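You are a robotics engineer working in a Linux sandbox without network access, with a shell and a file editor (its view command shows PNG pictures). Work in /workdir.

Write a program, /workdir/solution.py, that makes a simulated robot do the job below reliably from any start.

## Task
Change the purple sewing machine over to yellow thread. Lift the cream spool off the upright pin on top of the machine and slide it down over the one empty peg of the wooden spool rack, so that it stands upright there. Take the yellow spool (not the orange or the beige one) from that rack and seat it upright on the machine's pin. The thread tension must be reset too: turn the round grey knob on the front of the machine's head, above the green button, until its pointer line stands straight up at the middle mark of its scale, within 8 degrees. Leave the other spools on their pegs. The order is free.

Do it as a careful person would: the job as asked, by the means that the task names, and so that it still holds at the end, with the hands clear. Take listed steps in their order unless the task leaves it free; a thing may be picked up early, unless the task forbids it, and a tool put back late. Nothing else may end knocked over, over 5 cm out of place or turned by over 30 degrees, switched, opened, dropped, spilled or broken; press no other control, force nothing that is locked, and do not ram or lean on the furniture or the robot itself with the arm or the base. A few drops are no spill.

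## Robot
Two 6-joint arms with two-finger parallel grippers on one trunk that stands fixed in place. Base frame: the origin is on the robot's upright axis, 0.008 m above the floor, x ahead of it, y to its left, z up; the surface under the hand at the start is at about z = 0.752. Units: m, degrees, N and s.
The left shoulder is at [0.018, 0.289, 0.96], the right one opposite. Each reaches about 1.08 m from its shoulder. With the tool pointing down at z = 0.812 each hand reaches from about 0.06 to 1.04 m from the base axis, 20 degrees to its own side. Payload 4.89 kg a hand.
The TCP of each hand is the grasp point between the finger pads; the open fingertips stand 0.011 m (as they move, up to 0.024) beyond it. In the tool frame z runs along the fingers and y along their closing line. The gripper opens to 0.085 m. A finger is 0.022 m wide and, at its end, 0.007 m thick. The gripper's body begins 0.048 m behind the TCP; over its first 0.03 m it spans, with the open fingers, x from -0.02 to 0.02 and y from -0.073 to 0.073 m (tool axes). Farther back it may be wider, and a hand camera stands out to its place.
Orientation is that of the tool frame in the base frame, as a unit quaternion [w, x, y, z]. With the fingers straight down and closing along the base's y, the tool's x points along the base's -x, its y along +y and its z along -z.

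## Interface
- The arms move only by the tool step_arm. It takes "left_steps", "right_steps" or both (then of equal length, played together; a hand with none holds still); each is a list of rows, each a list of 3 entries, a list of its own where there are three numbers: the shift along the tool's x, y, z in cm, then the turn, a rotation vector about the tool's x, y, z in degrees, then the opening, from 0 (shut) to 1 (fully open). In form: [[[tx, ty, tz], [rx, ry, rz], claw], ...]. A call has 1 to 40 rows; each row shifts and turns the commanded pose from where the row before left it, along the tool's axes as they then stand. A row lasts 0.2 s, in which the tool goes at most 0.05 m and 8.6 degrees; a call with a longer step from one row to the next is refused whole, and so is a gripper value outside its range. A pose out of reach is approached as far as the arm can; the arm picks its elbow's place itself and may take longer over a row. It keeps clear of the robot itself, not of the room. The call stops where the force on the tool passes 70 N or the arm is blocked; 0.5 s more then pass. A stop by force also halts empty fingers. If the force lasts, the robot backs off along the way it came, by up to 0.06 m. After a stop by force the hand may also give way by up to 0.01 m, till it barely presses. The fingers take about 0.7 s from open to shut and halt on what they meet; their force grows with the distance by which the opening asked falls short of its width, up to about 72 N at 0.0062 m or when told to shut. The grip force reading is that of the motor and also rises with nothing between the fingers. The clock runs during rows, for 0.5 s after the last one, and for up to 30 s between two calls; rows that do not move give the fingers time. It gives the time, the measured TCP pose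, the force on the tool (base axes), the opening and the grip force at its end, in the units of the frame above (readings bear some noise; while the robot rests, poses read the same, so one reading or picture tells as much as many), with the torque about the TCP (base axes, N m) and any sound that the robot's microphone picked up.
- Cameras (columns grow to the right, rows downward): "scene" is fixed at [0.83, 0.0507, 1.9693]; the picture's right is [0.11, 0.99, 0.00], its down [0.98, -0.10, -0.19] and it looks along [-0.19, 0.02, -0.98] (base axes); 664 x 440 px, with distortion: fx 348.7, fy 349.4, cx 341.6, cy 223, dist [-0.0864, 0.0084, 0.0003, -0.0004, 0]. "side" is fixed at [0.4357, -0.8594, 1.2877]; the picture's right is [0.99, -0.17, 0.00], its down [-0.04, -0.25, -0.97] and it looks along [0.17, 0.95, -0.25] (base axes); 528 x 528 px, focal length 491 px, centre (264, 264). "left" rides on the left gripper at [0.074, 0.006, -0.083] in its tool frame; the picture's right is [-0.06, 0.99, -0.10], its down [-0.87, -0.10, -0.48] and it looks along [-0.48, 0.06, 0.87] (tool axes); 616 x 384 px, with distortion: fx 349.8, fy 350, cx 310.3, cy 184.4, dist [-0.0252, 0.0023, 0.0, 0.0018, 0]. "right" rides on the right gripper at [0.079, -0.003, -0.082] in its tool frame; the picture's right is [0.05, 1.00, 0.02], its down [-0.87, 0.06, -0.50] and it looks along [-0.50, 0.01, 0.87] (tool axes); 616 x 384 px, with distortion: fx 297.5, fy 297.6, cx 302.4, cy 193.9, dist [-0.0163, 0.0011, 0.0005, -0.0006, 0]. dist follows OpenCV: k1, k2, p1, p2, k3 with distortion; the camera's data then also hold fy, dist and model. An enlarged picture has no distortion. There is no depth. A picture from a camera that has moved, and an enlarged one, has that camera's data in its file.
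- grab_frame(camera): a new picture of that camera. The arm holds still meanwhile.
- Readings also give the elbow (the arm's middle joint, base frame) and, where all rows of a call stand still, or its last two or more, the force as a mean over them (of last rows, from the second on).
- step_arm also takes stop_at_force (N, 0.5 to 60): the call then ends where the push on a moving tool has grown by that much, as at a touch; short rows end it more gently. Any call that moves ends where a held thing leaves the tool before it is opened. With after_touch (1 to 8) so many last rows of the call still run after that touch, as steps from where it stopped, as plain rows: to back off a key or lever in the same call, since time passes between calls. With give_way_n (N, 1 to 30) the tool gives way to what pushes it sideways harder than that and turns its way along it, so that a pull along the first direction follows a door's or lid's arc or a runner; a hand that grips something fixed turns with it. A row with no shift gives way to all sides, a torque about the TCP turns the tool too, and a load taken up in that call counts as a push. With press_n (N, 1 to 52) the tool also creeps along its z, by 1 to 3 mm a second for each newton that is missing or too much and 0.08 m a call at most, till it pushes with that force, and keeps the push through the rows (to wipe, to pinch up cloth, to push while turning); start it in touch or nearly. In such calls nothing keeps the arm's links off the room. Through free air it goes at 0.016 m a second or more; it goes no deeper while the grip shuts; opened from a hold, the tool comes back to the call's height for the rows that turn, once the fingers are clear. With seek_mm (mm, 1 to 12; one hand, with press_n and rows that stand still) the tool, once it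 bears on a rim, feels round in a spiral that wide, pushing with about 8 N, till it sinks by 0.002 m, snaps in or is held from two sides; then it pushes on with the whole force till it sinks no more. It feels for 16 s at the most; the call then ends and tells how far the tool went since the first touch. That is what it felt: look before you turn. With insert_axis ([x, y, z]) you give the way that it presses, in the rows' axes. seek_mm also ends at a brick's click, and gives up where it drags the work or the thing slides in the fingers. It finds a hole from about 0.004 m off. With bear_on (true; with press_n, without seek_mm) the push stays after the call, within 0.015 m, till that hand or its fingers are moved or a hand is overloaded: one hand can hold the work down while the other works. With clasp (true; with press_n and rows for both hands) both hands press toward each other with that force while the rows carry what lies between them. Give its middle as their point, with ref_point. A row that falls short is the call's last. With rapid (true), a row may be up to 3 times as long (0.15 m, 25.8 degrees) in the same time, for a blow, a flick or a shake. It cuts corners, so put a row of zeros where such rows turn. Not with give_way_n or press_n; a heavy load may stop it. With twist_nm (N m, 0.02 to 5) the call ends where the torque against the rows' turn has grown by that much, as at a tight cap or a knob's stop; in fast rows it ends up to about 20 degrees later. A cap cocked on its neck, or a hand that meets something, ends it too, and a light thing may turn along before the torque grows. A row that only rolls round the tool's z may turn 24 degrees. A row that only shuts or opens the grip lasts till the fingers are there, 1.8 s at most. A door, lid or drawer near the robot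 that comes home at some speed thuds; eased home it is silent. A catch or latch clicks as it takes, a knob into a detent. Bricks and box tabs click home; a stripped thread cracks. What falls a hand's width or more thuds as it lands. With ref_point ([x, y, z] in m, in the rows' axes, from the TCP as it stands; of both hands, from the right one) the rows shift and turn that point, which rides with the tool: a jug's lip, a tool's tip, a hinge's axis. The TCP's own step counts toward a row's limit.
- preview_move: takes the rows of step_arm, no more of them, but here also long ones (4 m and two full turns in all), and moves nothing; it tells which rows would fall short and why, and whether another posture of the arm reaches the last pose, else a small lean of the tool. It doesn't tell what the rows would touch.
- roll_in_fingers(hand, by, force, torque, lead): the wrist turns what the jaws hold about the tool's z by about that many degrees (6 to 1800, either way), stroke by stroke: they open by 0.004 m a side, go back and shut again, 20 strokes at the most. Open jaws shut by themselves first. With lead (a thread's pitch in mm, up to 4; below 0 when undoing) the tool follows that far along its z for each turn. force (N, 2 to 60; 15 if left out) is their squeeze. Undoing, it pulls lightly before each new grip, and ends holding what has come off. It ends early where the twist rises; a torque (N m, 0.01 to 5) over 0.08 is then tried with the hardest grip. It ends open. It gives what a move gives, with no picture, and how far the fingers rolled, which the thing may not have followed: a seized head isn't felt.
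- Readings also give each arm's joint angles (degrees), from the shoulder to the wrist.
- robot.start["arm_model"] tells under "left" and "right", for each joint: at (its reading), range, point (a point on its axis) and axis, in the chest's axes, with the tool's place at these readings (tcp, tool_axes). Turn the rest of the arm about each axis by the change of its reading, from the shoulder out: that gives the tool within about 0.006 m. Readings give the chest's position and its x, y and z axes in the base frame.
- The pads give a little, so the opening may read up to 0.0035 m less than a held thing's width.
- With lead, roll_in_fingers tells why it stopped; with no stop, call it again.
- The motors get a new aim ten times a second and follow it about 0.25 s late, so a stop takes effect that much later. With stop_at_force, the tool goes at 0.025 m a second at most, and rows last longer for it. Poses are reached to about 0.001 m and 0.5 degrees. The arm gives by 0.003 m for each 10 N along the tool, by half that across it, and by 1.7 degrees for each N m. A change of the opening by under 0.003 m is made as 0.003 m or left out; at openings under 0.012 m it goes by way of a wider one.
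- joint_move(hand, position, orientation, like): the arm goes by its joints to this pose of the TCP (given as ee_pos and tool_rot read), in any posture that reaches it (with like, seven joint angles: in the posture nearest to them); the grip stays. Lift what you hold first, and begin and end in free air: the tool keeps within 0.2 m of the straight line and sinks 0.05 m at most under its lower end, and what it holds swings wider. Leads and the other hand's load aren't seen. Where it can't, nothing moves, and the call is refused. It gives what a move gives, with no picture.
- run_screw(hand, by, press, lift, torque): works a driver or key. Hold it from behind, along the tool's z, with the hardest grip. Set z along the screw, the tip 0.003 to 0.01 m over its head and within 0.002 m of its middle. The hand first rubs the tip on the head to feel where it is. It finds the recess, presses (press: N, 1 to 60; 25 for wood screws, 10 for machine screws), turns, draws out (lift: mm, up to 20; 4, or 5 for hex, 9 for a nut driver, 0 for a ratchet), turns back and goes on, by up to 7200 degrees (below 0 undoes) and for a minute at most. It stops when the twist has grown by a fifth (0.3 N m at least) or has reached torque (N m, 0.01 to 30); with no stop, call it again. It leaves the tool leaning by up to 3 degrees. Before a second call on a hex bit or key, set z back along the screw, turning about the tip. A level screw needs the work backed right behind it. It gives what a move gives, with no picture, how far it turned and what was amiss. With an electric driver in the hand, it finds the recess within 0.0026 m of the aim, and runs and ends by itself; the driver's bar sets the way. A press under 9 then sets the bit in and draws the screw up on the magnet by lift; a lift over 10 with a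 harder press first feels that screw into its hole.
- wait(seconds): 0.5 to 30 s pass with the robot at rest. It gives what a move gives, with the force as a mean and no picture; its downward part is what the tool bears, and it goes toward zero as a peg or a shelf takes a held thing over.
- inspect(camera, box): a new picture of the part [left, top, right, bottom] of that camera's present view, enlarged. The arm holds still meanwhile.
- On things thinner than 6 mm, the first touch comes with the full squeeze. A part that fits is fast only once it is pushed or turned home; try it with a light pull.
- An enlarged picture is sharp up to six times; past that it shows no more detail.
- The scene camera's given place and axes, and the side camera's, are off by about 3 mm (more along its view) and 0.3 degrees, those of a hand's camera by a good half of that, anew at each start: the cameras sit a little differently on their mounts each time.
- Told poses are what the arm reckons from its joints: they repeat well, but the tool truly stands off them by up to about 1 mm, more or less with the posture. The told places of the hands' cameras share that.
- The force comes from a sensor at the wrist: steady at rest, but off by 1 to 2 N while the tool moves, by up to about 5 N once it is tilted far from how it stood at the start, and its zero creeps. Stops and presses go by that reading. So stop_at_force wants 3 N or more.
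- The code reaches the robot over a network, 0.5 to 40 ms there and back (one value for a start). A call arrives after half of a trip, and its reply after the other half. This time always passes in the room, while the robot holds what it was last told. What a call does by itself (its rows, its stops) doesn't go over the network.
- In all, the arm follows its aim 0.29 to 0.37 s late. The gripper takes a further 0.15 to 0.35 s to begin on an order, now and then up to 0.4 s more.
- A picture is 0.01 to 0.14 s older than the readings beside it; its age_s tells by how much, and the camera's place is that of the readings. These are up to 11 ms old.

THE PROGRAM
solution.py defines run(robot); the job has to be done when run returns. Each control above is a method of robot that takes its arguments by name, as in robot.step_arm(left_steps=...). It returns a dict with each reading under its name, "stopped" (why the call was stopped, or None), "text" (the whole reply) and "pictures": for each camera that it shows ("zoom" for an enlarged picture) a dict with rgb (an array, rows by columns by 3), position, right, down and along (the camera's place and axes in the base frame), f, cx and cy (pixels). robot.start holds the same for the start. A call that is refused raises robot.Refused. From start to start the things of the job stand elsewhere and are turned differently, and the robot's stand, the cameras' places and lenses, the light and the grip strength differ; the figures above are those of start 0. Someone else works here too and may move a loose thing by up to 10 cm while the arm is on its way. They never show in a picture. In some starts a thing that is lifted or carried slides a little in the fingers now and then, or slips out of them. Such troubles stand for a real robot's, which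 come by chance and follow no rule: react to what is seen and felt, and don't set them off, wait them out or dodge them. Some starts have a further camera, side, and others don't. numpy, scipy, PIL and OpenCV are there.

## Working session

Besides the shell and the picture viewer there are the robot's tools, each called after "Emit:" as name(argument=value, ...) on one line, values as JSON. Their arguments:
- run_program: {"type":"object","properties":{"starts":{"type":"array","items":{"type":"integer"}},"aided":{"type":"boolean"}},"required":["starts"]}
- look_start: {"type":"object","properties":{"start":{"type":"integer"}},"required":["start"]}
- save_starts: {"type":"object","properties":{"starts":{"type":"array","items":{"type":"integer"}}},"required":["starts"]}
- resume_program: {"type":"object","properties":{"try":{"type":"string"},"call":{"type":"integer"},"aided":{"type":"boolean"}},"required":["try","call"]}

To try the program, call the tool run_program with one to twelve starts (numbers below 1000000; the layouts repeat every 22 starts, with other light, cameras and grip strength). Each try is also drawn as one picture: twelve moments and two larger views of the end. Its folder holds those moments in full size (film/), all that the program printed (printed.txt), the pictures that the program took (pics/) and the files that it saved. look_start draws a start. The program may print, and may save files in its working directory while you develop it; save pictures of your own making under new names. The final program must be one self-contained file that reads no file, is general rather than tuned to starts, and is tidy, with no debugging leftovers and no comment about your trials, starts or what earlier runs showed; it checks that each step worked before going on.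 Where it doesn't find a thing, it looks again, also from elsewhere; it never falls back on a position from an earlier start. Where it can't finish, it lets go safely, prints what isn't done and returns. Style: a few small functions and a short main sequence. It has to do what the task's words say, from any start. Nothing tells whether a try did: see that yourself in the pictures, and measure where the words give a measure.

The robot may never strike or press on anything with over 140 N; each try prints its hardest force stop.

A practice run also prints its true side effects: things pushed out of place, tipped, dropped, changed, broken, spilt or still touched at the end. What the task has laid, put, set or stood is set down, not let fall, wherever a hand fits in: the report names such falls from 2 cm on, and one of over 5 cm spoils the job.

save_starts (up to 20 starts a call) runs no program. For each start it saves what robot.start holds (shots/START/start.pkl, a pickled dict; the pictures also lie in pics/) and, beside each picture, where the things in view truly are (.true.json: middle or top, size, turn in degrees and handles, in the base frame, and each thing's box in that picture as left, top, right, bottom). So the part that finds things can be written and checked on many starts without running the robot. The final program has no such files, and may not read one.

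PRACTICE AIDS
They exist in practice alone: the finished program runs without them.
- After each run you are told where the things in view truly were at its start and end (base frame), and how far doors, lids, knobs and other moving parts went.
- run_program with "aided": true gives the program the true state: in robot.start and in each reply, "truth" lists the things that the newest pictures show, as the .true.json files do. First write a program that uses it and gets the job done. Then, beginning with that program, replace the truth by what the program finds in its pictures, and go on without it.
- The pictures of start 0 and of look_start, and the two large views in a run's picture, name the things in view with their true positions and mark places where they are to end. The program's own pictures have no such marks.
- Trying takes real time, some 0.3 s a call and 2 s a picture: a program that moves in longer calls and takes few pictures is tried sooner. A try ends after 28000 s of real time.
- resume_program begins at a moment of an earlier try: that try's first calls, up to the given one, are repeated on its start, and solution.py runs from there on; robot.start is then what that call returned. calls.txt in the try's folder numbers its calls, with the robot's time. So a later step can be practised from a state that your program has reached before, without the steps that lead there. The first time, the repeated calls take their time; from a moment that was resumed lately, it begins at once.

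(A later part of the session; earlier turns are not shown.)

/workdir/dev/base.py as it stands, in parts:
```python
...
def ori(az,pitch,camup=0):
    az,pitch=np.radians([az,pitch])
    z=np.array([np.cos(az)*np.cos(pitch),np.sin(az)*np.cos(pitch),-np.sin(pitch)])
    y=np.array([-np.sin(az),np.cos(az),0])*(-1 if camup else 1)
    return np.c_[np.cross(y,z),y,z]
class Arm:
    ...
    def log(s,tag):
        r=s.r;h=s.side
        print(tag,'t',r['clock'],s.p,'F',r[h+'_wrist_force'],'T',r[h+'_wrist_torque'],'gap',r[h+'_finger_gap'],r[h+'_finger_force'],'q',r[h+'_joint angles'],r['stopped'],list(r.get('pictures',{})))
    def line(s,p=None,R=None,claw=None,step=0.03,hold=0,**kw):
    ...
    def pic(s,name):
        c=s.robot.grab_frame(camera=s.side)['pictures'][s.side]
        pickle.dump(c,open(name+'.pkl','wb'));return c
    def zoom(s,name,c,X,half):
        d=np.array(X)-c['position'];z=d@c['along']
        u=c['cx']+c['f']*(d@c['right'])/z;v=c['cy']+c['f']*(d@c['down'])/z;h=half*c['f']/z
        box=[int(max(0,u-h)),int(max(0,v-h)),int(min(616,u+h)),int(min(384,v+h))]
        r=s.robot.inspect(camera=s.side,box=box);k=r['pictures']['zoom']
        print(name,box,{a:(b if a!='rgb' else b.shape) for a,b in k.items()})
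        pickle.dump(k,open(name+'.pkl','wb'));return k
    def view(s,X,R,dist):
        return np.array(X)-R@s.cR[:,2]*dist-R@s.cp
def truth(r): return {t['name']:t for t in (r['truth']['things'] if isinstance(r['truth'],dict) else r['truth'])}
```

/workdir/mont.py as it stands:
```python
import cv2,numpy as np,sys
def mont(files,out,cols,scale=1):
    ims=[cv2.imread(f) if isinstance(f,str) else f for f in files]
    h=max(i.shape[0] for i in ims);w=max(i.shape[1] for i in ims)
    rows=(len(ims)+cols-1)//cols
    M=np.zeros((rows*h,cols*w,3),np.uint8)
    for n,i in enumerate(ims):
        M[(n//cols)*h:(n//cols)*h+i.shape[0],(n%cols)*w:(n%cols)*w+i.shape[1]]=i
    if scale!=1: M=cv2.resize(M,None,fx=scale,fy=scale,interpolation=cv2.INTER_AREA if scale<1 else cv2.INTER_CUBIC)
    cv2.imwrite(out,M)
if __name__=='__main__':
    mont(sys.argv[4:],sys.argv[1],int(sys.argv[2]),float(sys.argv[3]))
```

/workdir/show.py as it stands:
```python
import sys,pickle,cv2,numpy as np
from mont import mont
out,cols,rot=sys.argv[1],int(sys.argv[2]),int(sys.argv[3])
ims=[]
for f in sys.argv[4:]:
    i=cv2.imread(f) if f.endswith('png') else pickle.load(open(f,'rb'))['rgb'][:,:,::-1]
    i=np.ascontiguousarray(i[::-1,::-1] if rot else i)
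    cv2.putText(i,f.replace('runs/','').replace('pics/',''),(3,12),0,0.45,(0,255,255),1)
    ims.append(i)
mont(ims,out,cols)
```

```bash
cd /workdir; for s in 0 1 2 3 4 5 6 7 8 9 10 11; do echo "== $s"; grep '^REL' runs/005_start$s/printed.txt | grep -v near | awk '{printf "%s %s %s/%s/%s t%s g%s | ", substr($2,1,3),substr($3,1,1),$7,$9,$11,$13,$15*1000} END{print ""}'; done; f(){ grep '^line' runs/005_start$1/printed.txt | sed -n "$2" | sed -E 's/ T \[[^]]*\]//; s/ +/ /g' | cut -c10-220; }; echo 8; f 8 3,8p; echo 9; f 9 8,13p; echo 10; f 10 8,13p; echo 0; f 0 12,15p
```

```text
== 0
shu c -0.4/-0.1/-8.1 t0 g30.4 | lif c -0.5/0.1/-7.7 t0 g30.4 | car c -0.3/-0.2/-6.9 t0 g30.4 | abo c -0.1/-0.4/-7.2 t0 g30.4 | dow c 0.3/-0.1/-7.3 t0 g30.4 | shu y 0.4/0.2/-7.8 t0 g29.2 | lif y 0.7/-0.2/-7.3 t1 g29.2 | car y 1.0/0.2/-8.3 t0 g29.2 | abo y 0.7/-0.2/-7.4 t1 g29.2 | dow y 0.4/-0.3/-7.9 t0 g29.2 | 
== 1
shu c 0.1/0.7/-7.7 t0 g29.9 | lif c -0.1/0.4/-7.6 t0 g29.9 | car c -0.4/0.2/-8.0 t0 g29.6 | abo c -0.4/-0.1/-8.0 t0 g29.6 | dow c -0.1/-0.3/-8.0 t1 g29.6 | shu y 0.8/0.1/-8.5 t0 g31.7 | lif y 1.0/0.5/-8.5 t0 g31.7 | car y 1.1/0.5/-8.5 t0 g31.7 | abo y 0.8/0.1/-8.9 t0 g31.7 | dow y 0.7/0.5/-9.0 t0 g31.7 | 
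== 2
shu c 0.4/0.3/-7.4 t0 g29.2 | lif c 0.4/-0.1/-7.1 t0 g29.2 | car c -1.1/0.1/-6.2 t0 g29.2 | abo c -1.0/0.5/-5.9 t0 g29.2 | dow c -1.2/-0.4/-6.4 t0 g29.2 | shu y -0.1/-0.1/-8.2 t0 g31.4 | lif y -0.2/0.7/-7.5 t0 g31.4 | car y -0.4/0.9/-8.3 t0 g31.4 | abo y -0.1/0.4/-8.2 t0 g31.4 | dow y 0.1/0.4/-8.5 t0 g31.4 | 
== 3
shu c 0.2/1.1/-7.4 t0 g29.7 | lif c 0.2/0.4/-7.5 t0 g29.7 | car c 0.2/0.7/-7.9 t0 g29.7 | abo c -0.1/0.3/-7.7 t0 g29.7 | dow c 0.7/-0.1/-7.5 t0 g29.7 | shu y 0.3/-0.6/-7.1 t0 g31.5 | lif y 0.8/0.4/-7.1 t0 g31.5 | car y 0.6/0.3/-6.9 t1 g31.5 | abo y 1.0/0.0/-7.4 t1 g31.5 | dow y 0.7/-0.0/-7.0 t0 g31.5 | 
== 4
shu c -0.4/-0.3/-6.8 t0 g29.2 | lif c -0.5/-1.5/-6.9 t0 g29.2 | car c 0.2/-0.3/-6.9 t0 g29.2 | abo c -0.3/-0.5/-7.1 t0 g29.2 | dow c 0.1/-0.5/-6.5 t0 g29.2 | shu y 0.9/0.0/-8.1 t0 g31.3 | lif y 1.4/-0.4/-7.4 t1 g31.3 | car y 1.4/-0.5/-8.0 t0 g31.3 | abo y 0.6/-0.2/-7.2 t0 g31.3 | dow y 0.6/-0.2/-7.2 t0 g31.3 | 
== 5
shu c -0.1/0.7/-8.4 t0 g30.2 | lif c -0.0/0.5/-8.0 t0 g30.2 | car c -0.7/0.3/-8.1 t0 g30.2 | abo c -1.0/0.3/-7.8 t0 g30.2 | dow c -0.1/0.8/-8.3 t0 g30.2 | shu y 0.6/0.3/-7.7 t0 g30.2 | lif y 0.4/0.2/-8.1 t1 g30.2 | car y 1.1/-1.0/-7.6 t1 g30.2 | abo y 1.7/-1.2/-7.3 t0 g30.2 | dow y 1.6/-1.0/-7.9 t0 g30.2 | 
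== 6
shu c -0.5/-0.2/-8.3 t0 g29.2 | lif c -0.2/0.7/-7.9 t0 g29.2 | car c -5.3/-0.1/-5.7 t2 g29.2 | abo c -5.1/0.5/-5.8 t2 g29.2 | dow c -4.9/-0.3/-5.4 t2 g29.2 | shu y 0.4/-0.3/-7.8 t0 g31.1 | lif y 0.8/0.5/-7.3 t0 g31.1 | car y 0.3/0.1/-7.3 t0 g30 | abo y -0.2/0.7/-7.5 t0 g30 | dow y 0.0/-0.7/-7.9 t0 g30 | 
== 7
shu c 0.3/0.1/-7.9 t0 g30 | lif c 1.2/0.4/-8.0 t1 g30 | car c 0.4/-0.2/-8.0 t1 g30 | abo c 0.3/-0.3/-7.3 t1 g30 | dow c 0.0/-0.2/-7.9 t0 g30 | shu y -0.7/0.3/-8.1 t0 g31.5 | lif y -0.7/-0.0/-7.8 t1 g31.5 | car y -0.7/-0.1/-8.5 t0 g31.5 | abo y -0.4/-0.3/-7.9 t0 g31.5 | dow y -1.1/-0.1/-8.5 t1 g31.5 | 
== 8
shu c 7.0/0.2/-12.7 t0 g30 | lif c 7.9/0.1/-12.6 t0 g30 | car c 7.8/-0.2/-12.7 t0 g30 | abo c 7.6/-0.5/-12.6 t0 g30 | dow c 8.6/-0.1/-12.5 t1 g30 | shu y -0.2/0.9/-8.4 t0 g30 | lif y 0.4/1.0/-7.9 t0 g30 | car y -1.1/0.5/-7.2 t1 g30 | abo y -1.1/0.3/-7.3 t0 g30 | dow y -1.4/0.7/-7.1 t0 g30 | 
== 9
shu c 0.1/-1.4/-8.3 t0 g29.7 | lif c -0.4/-1.4/-8.2 t0 g29.7 | car c 0.1/-0.1/-7.4 t0 g29.7 | abo c 0.2/-0.1/-7.4 t0 g29.7 | dow c -0.1/-0.2/-7.3 t0 g29.7 | shu y -0.6/0.5/-7.5 t0 g29.7 | lif y -0.7/-0.0/-8.0 t0 g29.7 | car y -1.4/0.6/-7.6 t0 g29.7 | abo y -1.2/1.0/-7.8 t0 g29.7 | dow y -1.5/1.6/-7.0 t0 g29.7 | 
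== 10
shu c -0.2/0.4/-7.6 t0 g30.4 | lif c -0.4/0.4/-8.1 t0 g30.4 | car c -0.5/0.3/-8.0 t0 g30.4 | abo c -0.6/0.2/-8.1 t0 g30.4 | dow c -0.5/0.1/-7.9 t0 g30.4 | shu y 0.6/-0.6/-8.4 t0 g30.8 | lif y 0.5/-1.0/-7.8 t0 g30.8 | car y -0.2/0.0/-7.5 t1 g29.5 | abo y -1.9/-0.3/-6.1 t1 g29.2 | dow y -3.5/0.0/-4.6 t3 g29.2 | 
== 11
shu c -0.1/-1.3/-7.9 t0 g30.8 | lif c 0.0/-1.5/-8.1 t0 g30.8 | car c 0.6/-1.0/-9.2 t1 g30.8 | abo c 1.4/-0.4/-9.2 t0 g30.8 | dow c 1.3/-0.4/-9.1 t0 g30.8 | shu y 0.2/0.3/-7.4 t0 g31.5 | lif y 0.2/-0.2/-7.2 t0 g31.5 | car y -1.2/-0.2/-7.4 t1 g30.8 | abo y -1.1/-0.2/-7.8 t1 g30.8 | dow y -0.9/0.2/-7.5 t1 g30.8 | 
8
[-0.5047 -0.897 -1.0345] 0.44 t 12.5 [ 0.8857 -0.0971 1.1981] F [-1.0, -0.4, 0.6] gap 0.0532 0.1 q [24.1, 50.1, 0.0, 33.4, 133.4, 90.0, -0.5] None []
[ 0.1147 0.1512 -0.2394] 0.34 t 14.3 [ 0.9352 -0.1181 1.0739] F [-1.3, 0.1, 1.0] gap 0.0532 0.1 q [24.1, 62.4, 0.0, 28.3, 140.8, 89.9, 0.1] None []
[-6.8 3.9 5. ] 0.21 t 15.9 [ 0.9632 -0.1301 1.047 ] F [-1.0, 0.1, 0.9] gap 0.0532 0.0 q [24.1, 75.6, 0.0, 5.5, 131.3, 89.9, 0.1] None []
[ 0.3 -1.2 -0.3] 0.16 t 18.7 [ 0.9635 -0.1313 1.0467] F [-1.0, -0.3, 1.4] gap 0.03 90.1 q [24.1, 77.1, 0.0, 2.6, 129.7, 89.7, 0.0] None []
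[ -7.2 3.2 -60.4] 0.17 t 19.7 [ 0.9628 -0.1308 1.0516] F [-1.0, -0.4, 0.2] gap 0.03 89.2 q [24.0, 77.3, 0.0, 1.5, 128.8, 89.7, 0.0] None []
[142.1 3.4 -60.9] 0.85 t 21.1 [ 0.9621 -0.1306 1.0511] F [5.4, -3.9, -1.2] gap 0.03 89.3 q [24.1, 74.0, 0.0, 8.7, 133.5, 90.0, 0.2] stopped in row 3 (left hand): the force on the tool passed its limit at 110 N (
9
[ 0.4 0.3 -0.5] 0.34 t 19.8 [0.7304 0.1263 1.1195] F [1.6, 0.7, -1.6] gap 0.0297 65.9 q [13.8, 16.1, 0.0, 99.6, 165.7, 92.1, 1.6] None []
[14.1 -8.9 5.4] 1.86 t 24.1 [0.3401 0.3801 0.9454] F [2.1, -0.3, -1.7] gap 0.0297 65.5 q [-65.8, -34.0, 0.0, 146.4, 73.7, 55.2, -144.4] None []
[14. -8.8 65.4] 1.86 t 25.0 [0.34 0.3802 0.9454] F [2.1, -0.7, -1.5] gap 0.0297 65.7 q [-65.8, -34.0, 0.0, 146.4, 73.6, 55.2, -144.5] None []
[14. -9. 70.4] 1.86 t 25.9 [0.34 0.3802 0.9454] F [2.0, -0.5, -1.5] gap 0.0297 66.0 q [-65.8, -34.0, 0.0, 146.4, 73.6, 55.2, -144.5] None []
[ 14.2 -9.2 139.3] 1.86 t 26.9 [0.3402 0.38 0.9443] F [2.1, -0.3, -1.6] gap 0.0297 65.8 q [-65.8, -33.9, 0.0, 146.5, 73.9, 55.2, -144.5] None []
[0. 0. 0.] 0.00 t 28.6 [0.3402 0.38 0.9443] F [2.1, -0.3, -1.4] gap 0.0531 0.0 q [-65.8, -33.9, 0.0, 146.5, 73.9, 55.2, -144.5] None []
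10
[-0.2 1.3 0.2] 0.53 t 20.4 [0.7238 0.1423 1.1032] F [0.7, 0.8, -1.6] gap 0.0304 85.9 q [12.5, 15.6, 0.0, 103.0, 168.7, 91.4, 1.6] None []
[24. -0.6 11. ] 3.60 t 24.0 [0.367 0.1444 0.935 ] F [2.9, -0.1, -1.5] gap 0.0304 86.3 q [-6.4, -15.3, 0.0, 159.2, 166.0, 44.0, -60.2] None []
[24.1 -0.6 71.1] 3.60 t 24.8 [0.3671 0.1444 0.9351] F [2.7, 0.0, -1.4] gap 0.0304 85.7 q [-6.4, -15.3, 0.0, 159.2, 166.1, 44.1, -60.1] None []
[24. 0. 76.1] 3.60 t 25.6 [0.3671 0.1444 0.9351] F [2.9, -0.3, -1.3] gap 0.0304 86.5 q [-6.4, -15.3, 0.0, 159.2, 166.1, 44.1, -60.1] None []
[ 24.1 0.1 144.9] 3.60 t 26.7 [0.3672 0.1445 0.9339] F [2.4, -0.1, -1.1] gap 0.0304 85.4 q [-6.4, -15.0, 0.0, 159.3, 166.5, 44.1, -60.1] None []
[-0.1 0. 0. ] 0.00 t 28.3 [0.3671 0.1445 0.9339] F [2.3, 0.3, -1.3] gap 0.0524 0.1 q [-6.4, -15.0, 0.0, 159.3, 166.5, 44.1, -60.1] None []
0
[ 0.7 0.4 10.3] 0.19 t 35.4 [0.4291 0.2173 0.7983] F [0.4, -0.6, 1.6] gap 0.0304 72.3 q [-19.3, 18.7, 0.0, 147.2, 149.4, 42.1, -111.6] stopped in row 17 (left hand): the force on the tool changed by as much as w
[ 0. -0.1 0. ] 0.00 t 37.3 [0.4291 0.2172 0.7983] F [0.5, -0.9, 1.2] gap 0.0527 0.1 q [-19.3, 18.7, 0.0, 147.2, 149.4, 42.1, -111.6] None []
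[-0.4941 -0.1878 -0.3673] 0.23 t 38.4 [0.4246 0.2628 0.8365] F [0.5, -1.1, 0.2] gap 0.0527 0.1 q [-27.2, 7.2, 0.0, 145.7, 128.5, 44.6, -122.6] None []
[-0.5294 -0.5252 0.8885] 0.40 t 40.0 [0.4214 0.2928 0.9631] F [0.4, -1.0, 0.1] gap 0.0527 0.2 q [-31.8, -13.4, 0.0, 135.2, 94.0, 47.1, -128.1] None []
```

```bash
cd /workdir; sed -i 's/^np.set_printoptions.*/&\nLOG=open("log.txt","w")\ndef print(*a):\n    LOG.write(" ".join(map(str,a))+"\\n");LOG.flush()/' dev/base.py
cat > dev/e3.py <<'E'
def rows_to(a,poses):
    p,R=a.p,a.R;rows=[]
    for p1,R1 in poses:
        rows.append([(R.T@(p1-p)*100).tolist(),Rot.from_matrix(R.T@R1).as_rotvec(degrees=True).tolist(),0.4]);p,R=p1,R1
    return rows
def run(robot):
    T=truth(robot.start)
    L=Arm(robot,'left');Rr=Arm(robot,'right')
    L.line([0.45,0.55,1.2],ori(0,90));Rr.line([0.45,-0.55,1.2],ori(0,90))
    g=np.array(T['free rack peg']['top']);c=np.array(T['cream thread spool']['centre'])
    first=0
    for a in (L,Rr):
      for pitch in (40,50):
        for az in (-130,-110,-90,-60,-30,0,30,50,70):
            t=time.time()
            r=robot.preview_move(**{a.side+'_steps':rows_to(a,[(c+[-0.15,0,0.08],ori(0,pitch)),((c+g)/2+[0,0,0.15],ori(az/2,pitch)),(g+[0,0,0.12],ori(az,pitch)),(g+[0,0,0.038],ori(az,pitch))])})
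            if first<1: print({k:v for k,v in r.items() if k!='truth'});first+=1
            print(a.side,pitch,az,'%.1f'%(time.time()-t),r['text'].replace('\n',' / '))
E
cat dev/base.py dev/e3.py > solution.py
```

```text
(no output)
```

Emit:
run_program(starts=[9], aided=true)

```text
start 9: the program ran to its end; ended at 7 s after 38 calls; force stops 0; side effects: none; picture: runs/006_start9/film.png
truly, at the start (base frame, m): cream thread spool middle [0.88, 0.126, 1.042], turned -83.0 degrees; free rack peg top [0.326, 0.389, 0.78], turned -73.0 degrees; yellow thread spool middle [0.495, 0.077, 0.838], turned 128.0 degrees; spool pin top [0.88, 0.126, 1.014], turned -83.0 degrees; tension dial middle [0.798, 0.325, 0.956], turned to -38.0 degrees (shut -40.0, open 40.0); teal thread spool middle [0.39, 0.409, 0.838], turned -174.0 degrees; blue thread spool middle [0.408, 0.354, 0.838], turned -137.0 degrees; purple thread spool middle [0.425, 0.298, 0.838], turned -100.0 degrees; pink thread spool middle [0.443, 0.243, 0.838], turned -63.0 degrees; thread take-up middle [0.802, 0.301, 0.949], slid to -0.0 (shut -0.002, open 0.036)
truly, at the end (base frame, m): cream thread spool middle [0.88, 0.126, 1.042], turned -83.0 degrees; free rack peg top [0.326, 0.389, 0.78], turned -73.0 degrees; yellow thread spool middle [0.495, 0.077, 0.838], turned 128.0 degrees; spool pin top [0.88, 0.126, 1.014], turned -83.0 degrees; tension dial middle [0.798, 0.325, 0.956], turned to -38.0 degrees (shut -40.0, open 40.0); teal thread spool middle [0.39, 0.409, 0.838], turned -174.0 degrees; blue thread spool middle [0.408, 0.354, 0.838], turned -137.0 degrees; purple thread spool middle [0.425, 0.298, 0.838], turned -100.0 degrees
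truly, parts that move: tension dial turns from -40 (shut) to 40 (open) degrees: -38 at the start, -38 to -38 on the way, -38 at the end; thread take-up slides from -2 (shut) to 36 (open) mm: -0 at the start, -0 to -0 on the way, -0 at the end
```

```bash
cd /workdir; d=$(ls -d runs/*_start9 | tail -1); head -3 $d/log.txt | cut -c1-1200; tail -n +4 $d/log.txt | cut -c1-200
```

```text
line err [ 0.  -0.8  0.1] 0.16 t 1.7 [0.45   0.5492 1.2001] F [0.2, -0.5, 0.2] T [0.06, 0.01, 0.0] gap 0.0851 0.1 q [-37.5, -13.3, 0.0, 93.3, 80.0, 89.8, -37.4] None []
line err [ 0.4 -0.8  1. ] 0.36 t 5.9 [ 0.4504 -0.5508  1.201 ] F [0.1, 0.2, -0.1] T [-0.02, 0.01, -0.01] gap 0.0851 0.1 q [-37.7, -13.1, 0.0, 92.9, 79.7, 89.8, -37.6] None []
{'stopped': None, 'text': 'every row is in reach', 'every row is in reach': '', 'pictures': {}}
left 40 -130 0.4 every row is in reach
left 40 -110 0.1 every row is in reach
left 40 -90 0.1 every row is in reach
left 40 -60 0.1 left hand would fall short: row 3, 4 (row 3: the arm would meet the robot's body; short by 0.045 m and 4.0 degrees; no clear posture reaches the last pose from here; it does with the t
left 40 -30 0.1 left hand would fall short: row 3, 4 (row 3: the arm would meet the robot's body; short by 0.164 m and 7.0 degrees; no clear posture reaches the last pose from here; it does with the t
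left 40 0 0.1 left hand would fall short: row 3, 4 (row 3: the arm would meet the robot's body; short by 0.162 m and 0.0 degrees; no clear posture reaches the last pose from here; it does with the too
left 40 30 0.1 left hand would fall short: row 3, 4 (row 3: the arm would meet the robot's body; short by 0.114 m and 5.0 degrees; no clear posture reaches the last pose from here; it does with the to
left 40 50 0.1 left hand would fall short: row 3, 4 (row 3: the arm would meet the robot's body; short by 0.056 m and 4.0 degrees; another posture of the arm reaches the last pose)
left 40 70 0.1 every row is in reach
left 50 -130 0.1 every row is in reach
left 50 -110 0.1 every row is in reach
left 50 -90 0.1 every row is in reach
left 50 -60 0.1 left hand would fall short: row 3, 4 (row 3: the arm would meet the robot's body; short by 0.03 m and 3.0 degrees; no clear posture reaches the last pose from here; it does with the to
left 50 -30 0.1 left hand would fall short: row 3, 4 (row 3: the arm would meet the robot's body; short by 0.107 m and 4.0 degrees; no clear posture reaches the last pose from here; it does with the t
left 50 0 0.1 left hand would fall short: row 3, 4 (row 3: the arm would meet the robot's body; short by 0.121 m and 0.0 degrees; no clear posture reaches the last pose from here; it does with the too
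left 50 30 0.1 left hand would fall short: row 3, 4 (row 3: the arm would meet the robot's body; short by 0.083 m and 3.0 degrees; no clear posture reaches the last pose from here; it does with the to
left 50 50 0.1 left hand would fall short: row 3, 4 (row 3: the arm would meet the robot's body; short by 0.034 m and 2.0 degrees; another posture of the arm reaches the last pose)
left 50 70 0.1 left hand would fall short: row 4 (row 4: the arm would meet the robot's body; short by 0.013 m and 0.0 degrees; no clear posture reaches the last pose from here; it does with the tool 
right 40 -130 0.1 right hand would fall short: row 2, 3, 4 (row 2: joint 3 at its end (1 is at the shoulder); short by 0.066 m and 22.0 degrees; no clear posture reaches the last pose from here)
right 40 -110 0.1 right hand would fall short: row 2, 3, 4 (row 2: joint 3 at its end (1 is at the shoulder); short by 0.046 m and 13.0 degrees; no clear posture reaches the last pose from here)
right 40 -90 0.1 right hand would fall short: row 2, 3, 4 (row 2: joint 3 at its end (1 is at the shoulder); short by 0.02 m and 5.0 degrees; no clear posture reaches the last pose from here)
right 40 -60 0.1 right hand would fall short: row 3, 4 (row 3: joint 3 at its end (1 is at the shoulder); short by 0.223 m and 19.0 degrees; no clear posture reaches the last pose from here)
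right 40 -30 0.1 right hand would fall short: row 3, 4 (row 3: the arm would meet the other arm; short by 0.121 m and 5.0 degrees; no clear posture reaches the last pose from here)
right 40 0 0.2 right hand would fall short: row 3, 4 (row 3: the arm would meet the other arm; short by 0.158 m and 0.0 degrees; no clear posture reaches the last pose from here)
right 40 30 0.1 right hand would fall short: row 3, 4 (row 3: the arm would meet the other arm; short by 0.108 m and 4.0 degrees; no clear posture reaches the last pose from here; it does with the too
right 40 50 0.1 right hand would fall short: row 3, 4 (row 3: the arm would meet the other arm; short by 0.04 m and 3.0 degrees; no clear posture reaches the last pose from here; it does with the tool
right 40 70 0.1 every row is in reach
right 50 -130 0.1 right hand would fall short: row 2, 3, 4 (row 2: joint 3 at its end (1 is at the shoulder); short by 0.069 m and 23.0 degrees; no clear posture reaches the last pose from here)
right 50 -110 0.1 right hand would fall short: row 2, 3, 4 (row 2: joint 3 at its end (1 is at the shoulder); short by 0.051 m and 15.0 degrees; no clear posture reaches the last pose from here)
right 50 -90 0.1 right hand would fall short: row 2, 3, 4 (row 2: joint 3 at its end (1 is at the shoulder); short by 0.022 m and 5.0 degrees; no clear posture reaches the last pose from here)
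right 50 -60 0.1 right hand would fall short: row 3, 4 (row 3: joint 3 at its end (1 is at the shoulder); short by 0.196 m and 17.0 degrees; no clear posture reaches the last pose from here)
right 50 -30 0.1 right hand would fall short: row 3, 4 (row 3: the arm would meet the other arm; short by 0.079 m and 3.0 degrees; no clear posture reaches the last pose from here)
right 50 0 0.1 right hand would fall short: row 3, 4 (row 3: the arm would meet the other arm; short by 0.107 m and 0.0 degrees; no clear posture reaches the last pose from here)
right 50 30 0.2 right hand would fall short: row 3, 4 (row 3: the arm would meet the other arm; short by 0.074 m and 3.0 degrees; no clear posture reaches the last pose from here; it does with the too
right 50 50 0.1 right hand would fall short: row 3, 4 (row 3: the arm would meet the other arm; short by 0.022 m and 2.0 degrees; no clear posture reaches the last pose from here; it does with the too
right 50 70 0.1 every row is in reach
```

```bash
cd /workdir; cat > dev/e4.py <<'E'
def pokes(a,G,R,tag):
    for d in ([1.5,0],[2,0],[2.5,0],[3,0],[4,0],[-1.5,0],[-2,0],[-2.5,0],[-3,0],[-4,0],[0,2],[0,3],[0,-2],[0,-3],[7,0]):
        o=np.r_[d,0]/1000
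        a.line(G+o+[0,0,0.056],R,step=0.01);a.line(G+o+[0,0,0.053],R);a.line(G+o+[0,0,0.052],R)
        p=a.p
        a.line(a.p-[0,0,0.022],step=0.002,stop_at_force=4)
        print('POKE',tag,d,'from',((p-G)*1000).round(1),'to',((a.p-G)*1000).round(1),bool(a.r['stopped']),a.r['left_wrist_force'])
        a.line(a.p+[0,0,0.025],step=0.01)
def run(robot):
    T=truth(robot.start)
    a=Arm(robot,'left');b=Arm(robot,'right')
    b.line([0.45,-0.5,1.2],ori(0,90))
    c=np.array(T['cream thread spool']['centre']);g=np.array(T['free rack peg']['top'])
    R=ori(-15,45);G=c+[0,0,0.012]
    a.line(G-R[:,2]*0.1,R,claw=0.55);a.line(G,R,step=0.01);a.line(G,R)
    a.line(claw=0.3,hold=2)
    G=a.p
    a.line(G+[0,0,0.06],R,step=0.005)
    pokes(a,G,R,'pin')
    a.line(G+[0,0,0.07],R);a.line(G+[-0.15,0,0.07],R);a.line(G+[-0.15,0,0.2],R)
    R2=ori(60,0)
    X=a.p-[0,0,0.04]
    b.line(b.view(X,R2,0.25),R2);p=b.pic('u0');b.zoom('u1',p,X,0.04)
    b.line([0.45,-0.5,1.2],ori(0,90))
    R=ori(-45,45)
    a.line(g+[0,0,0.2],R);a.line(g+[0,0,0.11],R)
    pokes(a,g+[0,0,0.0395],R,'peg')
    G=g+[0,0,0.0395]
    a.line(G+[0.004,0,0.05],R);a.line(G+[0.004,0,0.05],R)
    a.line(a.p-[0,0,0.022],step=0.002,stop_at_force=4)
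    r=robot.step_arm(left_steps=[[[0,0,0],[0,0,0],0.3]]*3,press_n=6,seek_mm=6,insert_axis=(a.R.T@[0,0,-1]).tolist());a.r=r
    a.log('SEEK');print('SEEK',(a.p-G)*1000,r['text'][-500:])
E
cat dev/base.py dev/e4.py > solution.py
```

```text
(no output)
```

Emit:
run_program(starts=[5], aided=true)

```text
start 5: the program ran to its end; ended at 224 s after 169 calls; force stops 0; side effects: spool cream is still touched; picture: runs/007_start5/film.png
truly, at the start (base frame, m): cream thread spool middle [0.953, 0.05, 1.039], turned -90.0 degrees; free rack peg top [0.479, 0.085, 0.778], turned -95.0 degrees; yellow thread spool middle [0.514, -0.268, 0.835], turned 20.0 degrees; spool pin top [0.953, 0.05, 1.012], turned -90.0 degrees; tension dial middle [0.894, 0.257, 0.954], turned to -38.0 degrees (shut -40.0, open 40.0); red thread spool middle [0.525, -0.152, 0.835], turned -48.0 degrees; orange thread spool middle [0.519, -0.21, 0.835], turned -11.0 degrees; pink thread spool middle [0.53, -0.095, 0.835], turned -85.0 degrees; purple thread spool middle [0.536, -0.037, 0.835], turned -122.0 degrees; beige thread spool middle [0.457, -0.146, 0.805], turned 53.0 degrees; brown thread spool middle [0.452, -0.204, 0.805], turned 90.0 degrees; black thread spool middle [0.462, -0.088, 0.805], turned 16.0 degrees; green thread spool middle [0.446, -0.262, 0.805], turned 127.0 degrees; blue thread spool middle [0.541, 0.021, 0.835], turned -159.0 degrees; grey thread spool middle [0.468, -0.031, 0.805], turned -21.0 degrees; spool rack middle [0.496, -0.092, 0.807], turned -95.0 degrees
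truly, at the end (base frame, m): cream thread spool middle [0.48, 0.085, 0.805], turned -116.0 degrees; free rack peg top [0.479, 0.085, 0.778], turned -95.0 degrees; yellow thread spool middle [0.514, -0.268, 0.835], turned 20.0 degrees; spool pin top [0.953, 0.05, 1.012], turned -90.0 degrees; tension dial middle [0.894, 0.257, 0.954], turned to -38.0 degrees (shut -40.0, open 40.0); white thread spool middle [0.474, 0.027, 0.805], turned -58.0 degrees; teal thread spool middle [0.547, 0.079, 0.835], turned 164.0 degrees; blue thread spool middle [0.541, 0.021, 0.835], turned -159.0 degrees; grey thread spool middle [0.468, -0.03, 0.805], turned -21.0 degrees; purple thread spool middle [0.536, -0.037, 0.835], turned -122.0 degrees; black thread spool middle [0.463, -0.088, 0.805], turned 16.0 degrees; spool rack middle [0.497, -0.091, 0.807], turned -95.0 degrees; pink thread spool middle [0.53, -0.095, 0.835], turned -85.0 degrees; beige thread spool middle [0.457, -0.146, 0.805], turned 53.0 degrees; red thread spool middle [0.525, -0.152, 0.835], turned -48.0 degrees; thimble middle [0.652, -0.136, 0.776], turned -90.0 degrees
truly, parts that move: tension dial turns from -40 (shut) to 40 (open) degrees: -38 at the start, -38 to -38 on the way, -38 at the end; speed control slides from -32 (shut) to 32 (open) mm: 0 at the start, 0 to 0 on the way, 0 at the end; needle button slides from 0 (shut) to 3 (open) mm: -0 at the start, -0 to -0 on the way, -0 at the end; winder spindle turns from 0 (shut) to 360 (open) degrees: 0 at the start, 0 to 0 on the way, 0 at the end; bobbin winder lever turns from 0 (shut) to 35 (open) degrees: 0 at the start, 0 to 0 on the way, 0 at the end; reset button slides from 0 (shut) to 3 (open) mm: -0 at the start, -0 to -0 on the way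, -0 at the end; start-stop button slides from 0 (shut) to 3 (open) mm: -0 at the start, -0 to -0 on the way, -0 at the end; needle light button slides from 0 (shut) to 3 (open) mm: -0 at the start, -0 to -0 on the way, -0 at the end
```

```bash
cd /workdir; d=$(ls -d runs/*_start5 | tail -1); grep POKE $d/log.txt | tr -s ' '; grep -A12 SEEK $d/log.txt | cut -c1-300; python3 show.py my/a.png 2 1 $d/u0.pkl $d/u1.pkl
```

```text
POKE pin [1.5, 0] from [ 1.9 0.5 52.2] to [ 1.9 0.1 50. ] True [1.9, 1.9, 1.6]
POKE pin [2, 0] from [ 0.9 -0.1 51.9] to [ 1.1 -0.5 29.6] False [2.1, 1.2, 0.8]
POKE pin [2.5, 0] from [ 3. 0.1 52.7] to [ 2.8 -0.2 50.1] True [1.8, 1.9, 2.0]
POKE pin [3, 0] from [ 2.7 0. 51.7] to [ 2.4 0.1 50. ] True [3.0, 1.8, 2.4]
POKE pin [4, 0] from [ 3.9 0.3 51.3] to [ 3.5 0.3 50.1] True [1.8, 1.3, 2.4]
POKE pin [-1.5, 0] from [-1.2 0.7 51.4] to [-1.6 0.9 50.2] True [2.1, 1.3, 2.2]
POKE pin [-2, 0] from [-2.1 -0.8 51.9] to [-2.4 -0.7 50. ] True [2.0, 1.6, 1.9]
POKE pin [-2.5, 0] from [-2.8 -0.7 51.7] to [-2.8 -0.5 50. ] True [2.5, 1.1, 1.8]
POKE pin [-3, 0] from [-2.4 -0.2 52.1] to [-2.4 0. 50.2] True [2.2, 1.6, 2.1]
POKE pin [-4, 0] from [-3.8 -0.2 51.9] to [-4.2 0. 50.2] True [2.2, 1.7, 2.6]
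POKE pin [0, 2] from [-0.2 2.3 52.1] to [-0.2 1.1 44.4] True [2.2, 0.6, 0.8]
POKE pin [0, 3] from [-0.5 3. 51.3] to [-0.5 3.1 50. ] True [2.4, 1.1, 2.5]
POKE pin [0, -2] from [ 0.4 -1.9 51.9] to [ 0.1 -2.1 50.1] True [2.8, 1.8, 2.4]
POKE pin [0, -3] from [ 0.7 -2.6 51.7] to [ 0.5 -2.6 50.2] True [1.9, 2.0, 2.0]
POKE pin [7, 0] from [ 7.6 0.6 52.4] to [ 7.4 0.7 50. ] True [2.5, 0.6, 2.6]
POKE peg [1.5, 0] from [ 1.8 -0.5 51.2] to [ 2. -0.3 38.9] True [2.5, 1.0, 1.7]
POKE peg [2, 0] from [ 2.4 -0.3 51.7] to [ 1.7 -0.4 39.1] True [2.7, 1.2, 1.4]
POKE peg [2.5, 0] from [ 3. -0.3 52.1] to [ 2.9 -0.1 38.9] True [3.2, 0.8, 1.8]
POKE peg [3, 0] from [ 2.9 -0.4 52.6] to [ 2.5 -0.2 39.3] True [2.4, 0.9, 2.3]
POKE peg [4, 0] from [ 5.1 -0.1 51.3] to [ 4.6 -0.1 39.1] True [2.6, 1.1, 2.1]
POKE peg [-1.5, 0] from [-1.8 -0.3 52.2] to [-1.5 -0.3 29.1] False [2.5, 0.7, 1.8]
POKE peg [-2, 0] from [-2.5 -0.4 52.5] to [-2.6 -0.4 39. ] True [2.1, 1.1, 1.3]
POKE peg [-2.5, 0] from [-2.8 -0.1 52.8] to [-2.2 -0.2 38.9] True [2.7, 0.2, 2.0]
POKE peg [-3, 0] from [-3.3 -0.6 52.5] to [-3.3 -0.4 39.1] True [2.2, 0.8, 1.6]
POKE peg [-4, 0] from [-3.7 0.4 52.4] to [-3.5 0.4 39. ] True [2.3, 0.6, 2.0]
POKE peg [0, 2] from [ 0.4 2. 52.2] to [-0.3 1.8 39.2] True [2.4, 1.1, 1.7]
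POKE peg [0, 3] from [-0.3 3.1 52.7] to [-0.2 2.8 38.9] True [2.6, 1.1, 1.7]
POKE peg [0, -2] from [-0.8 -1.6 52.1] to [-0.4 -1.6 29. ] False [2.2, 0.8, 1.6]
POKE peg [0, -3] from [-0.1 -3.6 51.6] to [-0.1 -3.1 39. ] True [2.1, 0.4, 1.8]
POKE peg [7, 0] from [ 7.4 0.1 51.9] to [ 6.9 0.1 39. ] True [2.7, 0.7, 1.7]
SEEK t 224.1 [0.4803 0.0851 0.8165] F [2.4, 1.3, 2.0] T [0.03, 0.37, -0.3] gap 0.0299 40.8 q [14.0, 33.5, 0.0, 141.7, 215.4, 68.3, -23.0] stopped in row 3 (left hand): it sank and bears again, or is held from two sides; the commanded pose is now the measured one []
SEEK [ 1.3  0.1 -1. ] ap: 0.0853
right_finger_force: 0.1
right_joint angles: [-31.5, -15.5, 0.0, 95.0, 79.7, 89.6, -31.2]
right_elbow: [-0.0329, -0.3548, 1.3701]
left joints allow a turn about the tool's z of: [150.0, -190.0]
the left tool went since the first touch: [-0.0023, 0.0, -0.04]
chest position: [-0.0001, 0.0, 0.96]
chest axes: [[1.0, 0.0, 0.0001], [0.0, 1.0, 0.0], [-0.0001, 0.0, 1.0]]
stopped in row 3 (left hand): it sank and bears again, or is held from two sides; the commanded pose is now the measured one
```

View /workdir/my/a.png

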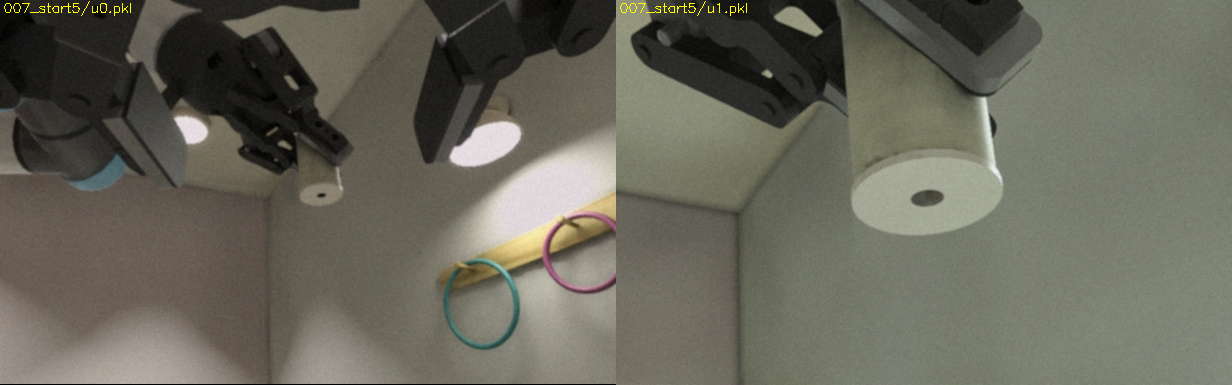

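```bash
cd /workdir; mkdir -p src; cat > src/a_head.py <<'E'
"""Change the sewing machine over to yellow thread and reset its tension knob."""
import itertools

import cv2
import numpy as np
from scipy import ndimage
from scipy.optimize import least_squares
from scipy.spatial.transform import Rotation

UP = np.array([0.0, 0.0, 1.0])


class Trouble(Exception):
    """A step did not work."""


def unit(v):
    return v / np.linalg.norm(v, axis=-1, keepdims=True)


def level(azimuth):
    """Horizontal unit vector(s) at an azimuth in degrees."""
    a = np.radians(azimuth)
    return np.stack([np.cos(a), np.sin(a), np.zeros_like(a)], axis=-1)


def bearing(v):
    return np.degrees(np.arctan2(v[1], v[0]))


def frame(azimuth, pitch, roll):
    """Tool axes for fingers that point at an azimuth and dip by pitch; at roll 0 the camera is underneath."""
    return Rotation.from_euler("ZYZ", [azimuth, 90 + pitch, roll], degrees=True).as_matrix()


def grid(centre, across, along, half, cell):
    """Square grid of points in a plane."""
    steps = np.arange(-round(half / cell), round(half / cell) + 1) * cell
    return centre + steps[None, :, None] * across + steps[:, None, None] * along


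class Picture:
    """A picture with its camera."""

    def __init__(self, data):
        self.rgb = np.asarray(data["rgb"], np.float32)
        self.eye = np.array(data["position"], float)
        self.axes = np.array([data["right"], data["down"], data["along"]], float)
        self.focal = np.array([data["f"], data.get("fy", data["f"])])
        self.middle = np.array([data["cx"], data["cy"]])
        self.dist = data.get("dist", np.zeros(5))

    def project(self, points):
        x, y, z = np.moveaxis((points - self.eye) @ self.axes.T, -1, 0)
        x, y = (np.clip(v / np.maximum(z, 1e-3), -1.5, 1.5) for v in (x, y))
        k1, k2, p1, p2, k3 = self.dist
        r = x * x + y * y
        k = 1 + r * (k1 + r * (k2 + r * k3))
        bent = [x * k + 2 * p1 * x * y + p2 * (r + 2 * x * x), y * k + 2 * p2 * x * y + p1 * (r + 2 * y * y)]
        return np.stack(bent, axis=-1) * self.focal + self.middle

    def colours(self, points):
        """Logarithm of the colour seen at each point; NaN outside the picture."""
        uv = (self.project(points) - 0.5).astype(np.float32)
        seen = cv2.remap(self.rgb, uv.reshape(-1, uv.shape[-2], 2), None, cv2.INTER_LINEAR, borderValue=(np.nan,) * 3)
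        return np.log(seen.reshape(points.shape) + 10)

E
cat > src/b_holes.py <<'E'

def spool_ends(picture, centre, half, cell=0.001):
    """Dark holes in the middle of an even, pale disc, as points in the level plane through centre."""
    points = grid(centre, level(0), level(90), half, cell)
    grey = picture.colours(points).mean(axis=-1)
    grey = cv2.GaussianBlur(grey, (0, 0), 0.0012 / cell)
    ring = np.array([np.roll(grey, np.rint(r * level(a)[:2] / cell).astype(int), (0, 1))
                     for r, a in zip(itertools.cycle((0.008, 0.0105)), range(0, 360, 20))])
    score = np.nan_to_num(2 * ring.min(axis=0) - ring.max(axis=0) - grey)
    score[ring.mean(axis=0) < np.log(70)] = 0
    n = round(0.007 / cell)
    found = []
    for i, j in np.argwhere((score > 0.08) & (score == ndimage.maximum_filter(score, 4 * n))):
        if min(i, j) > 2 * n and max(i, j) < len(grey) - 2 * n:
            patch = np.s_[i - n:i + n + 1, j - n:j + n + 1]
            limit = 0.7 * np.exp(ring[:, i, j].min()) + 0.3 * np.exp(grey[i, j])
            weight = np.nan_to_num(np.clip(limit - np.exp(grey[patch]), 0, 0.5 * (limit - np.exp(grey[i, j]))))
            found.append(np.tensordot(weight, points[patch]) / weight.sum())
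    return np.array(found).reshape(-1, 3)

E
cat > t1.py <<'E'
exec(open('src/a_head.py').read()+open('src/b_holes.py').read())
import pickle,glob,json,time
from mont import mont
ims=[]
for f in sorted(glob.glob('shots/*/start.pkl')):
    d=pickle.load(open(f,'rb'));s=f.split('/')[1]
    t={x['name']:x for x in json.load(open(f'shots/{s}/pics/000_scene.true.json'))['things']}
    g=np.array(t['free rack peg']['top']);y=np.array(t['yellow thread spool']['centre'])
    yaw=bearing(y-g)-np.degrees(np.arctan2(-0.348,0.068))
    tops=np.array([g+level(yaw)*0.068*r+level(yaw-90)*0.058*c+UP*(0.055+0.03*r) for r in (0,1) for c in range(7) if r or c]+[np.array(t['cream thread spool']['centre'])+UP*0.0275])
    o=[s]
    for cam in ('scene','right'):
        P=Picture(d['pictures'][cam]);t0=time.time()
        E=spool_ends(P,np.array([0.5,0,0.84]),0.6,0.0015)
        uv=P.project(E);tv=P.project(tops)
        D=np.linalg.norm(uv[:,None]-tv[None],axis=-1) if len(E) else np.full((1,14),99)
        vis=((tv>8)&(tv<np.array(P.rgb.shape[1::-1])-8)).all(1)
        o+=['%d/%d+%d'%((D.min(0)<6)[:13].sum(),vis[:13].sum(),(D.min(1)>=6).sum())]
    print(*o,end=' | ')
print(time.time()-t0)
E
python3 t1.py
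```

```text
0 13/13+0 13/13+2 | 1 13/13+3 13/13+2 | 10 13/13+1 13/13+7 | 100 13/13+6 13/13+1 | 1000 13/13+3 13/13+5 | 11 13/13+4 13/13+0 | 12 13/13+0 7/7+6 | 123456 13/13+3 13/13+3 | 13 13/13+1 13/13+0 | 14 13/13+1 13/13+1 | 15 13/13+8 13/13+1 | 16 12/13+7 13/13+1 | 17 13/13+1 13/13+2 | 18 13/13+4 13/13+1 | 19 13/13+3 13/13+4 | 2 13/13+6 13/13+3 | 20 13/13+3 13/13+0 | 200 13/13+11 13/13+0 | 20002 13/13+8 13/13+0 | 21 13/13+7 13/13+0 | 22 13/13+8 13/13+1 | 23 13/13+3 13/13+1 | 234567 13/13+1 13/13+2 | 24 13/13+3 13/13+0 | 25 13/13+5 13/13+8 | 26 13/13+1 13/13+1 | 27 13/13+3 13/13+1 | 28 13/13+6 13/13+1 | 29 13/13+10 12/12+1 | 3 13/13+0 7/8+3 | 30 13/13+1 13/13+3 | 300 4/13+3 13/13+3 | 31 13/13+3 13/13+5 | 32 13/13+1 13/13+7 | 33 13/13+5 13/13+2 | 34 13/13+6 13/13+7 | 345678 13/13+3 8/9+3 | 35 13/13+3 13/13+0 | 36 13/13+5 13/13+1 | 37 13/13+1 13/13+3 | 38 13/13+3 13/13+1 | 39 13/13+3 13/13+1 | 4 13/13+2 13/13+0 | 400 13/13+2 13/13+2 | 456789 13/13+10 13/13+0 | 5 13/13+5 13/13+0 | 500 11/13+3 13/13+1 | 5001 13/13+2 0/0+2 | 567890 13/13+1 13/13+2 | 6 7/13+10 13/13+0 | 678901 13/13+1 13/13+1 | 7 13/13+3 13/13+1 | 750 13/13+5 13/13+0 | 77003 13/13+7 13/13+2 | 789012 13/13+2 13/13+3 | 8 13/13+4 13/13+2 | 890123 13/13+1 13/13+1 | 9 13/13+3 13/13+1 | 901234 13/13+2 13/13+1 | 999999 13/13+5 13/13+4 | 0.08098793029785156
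```

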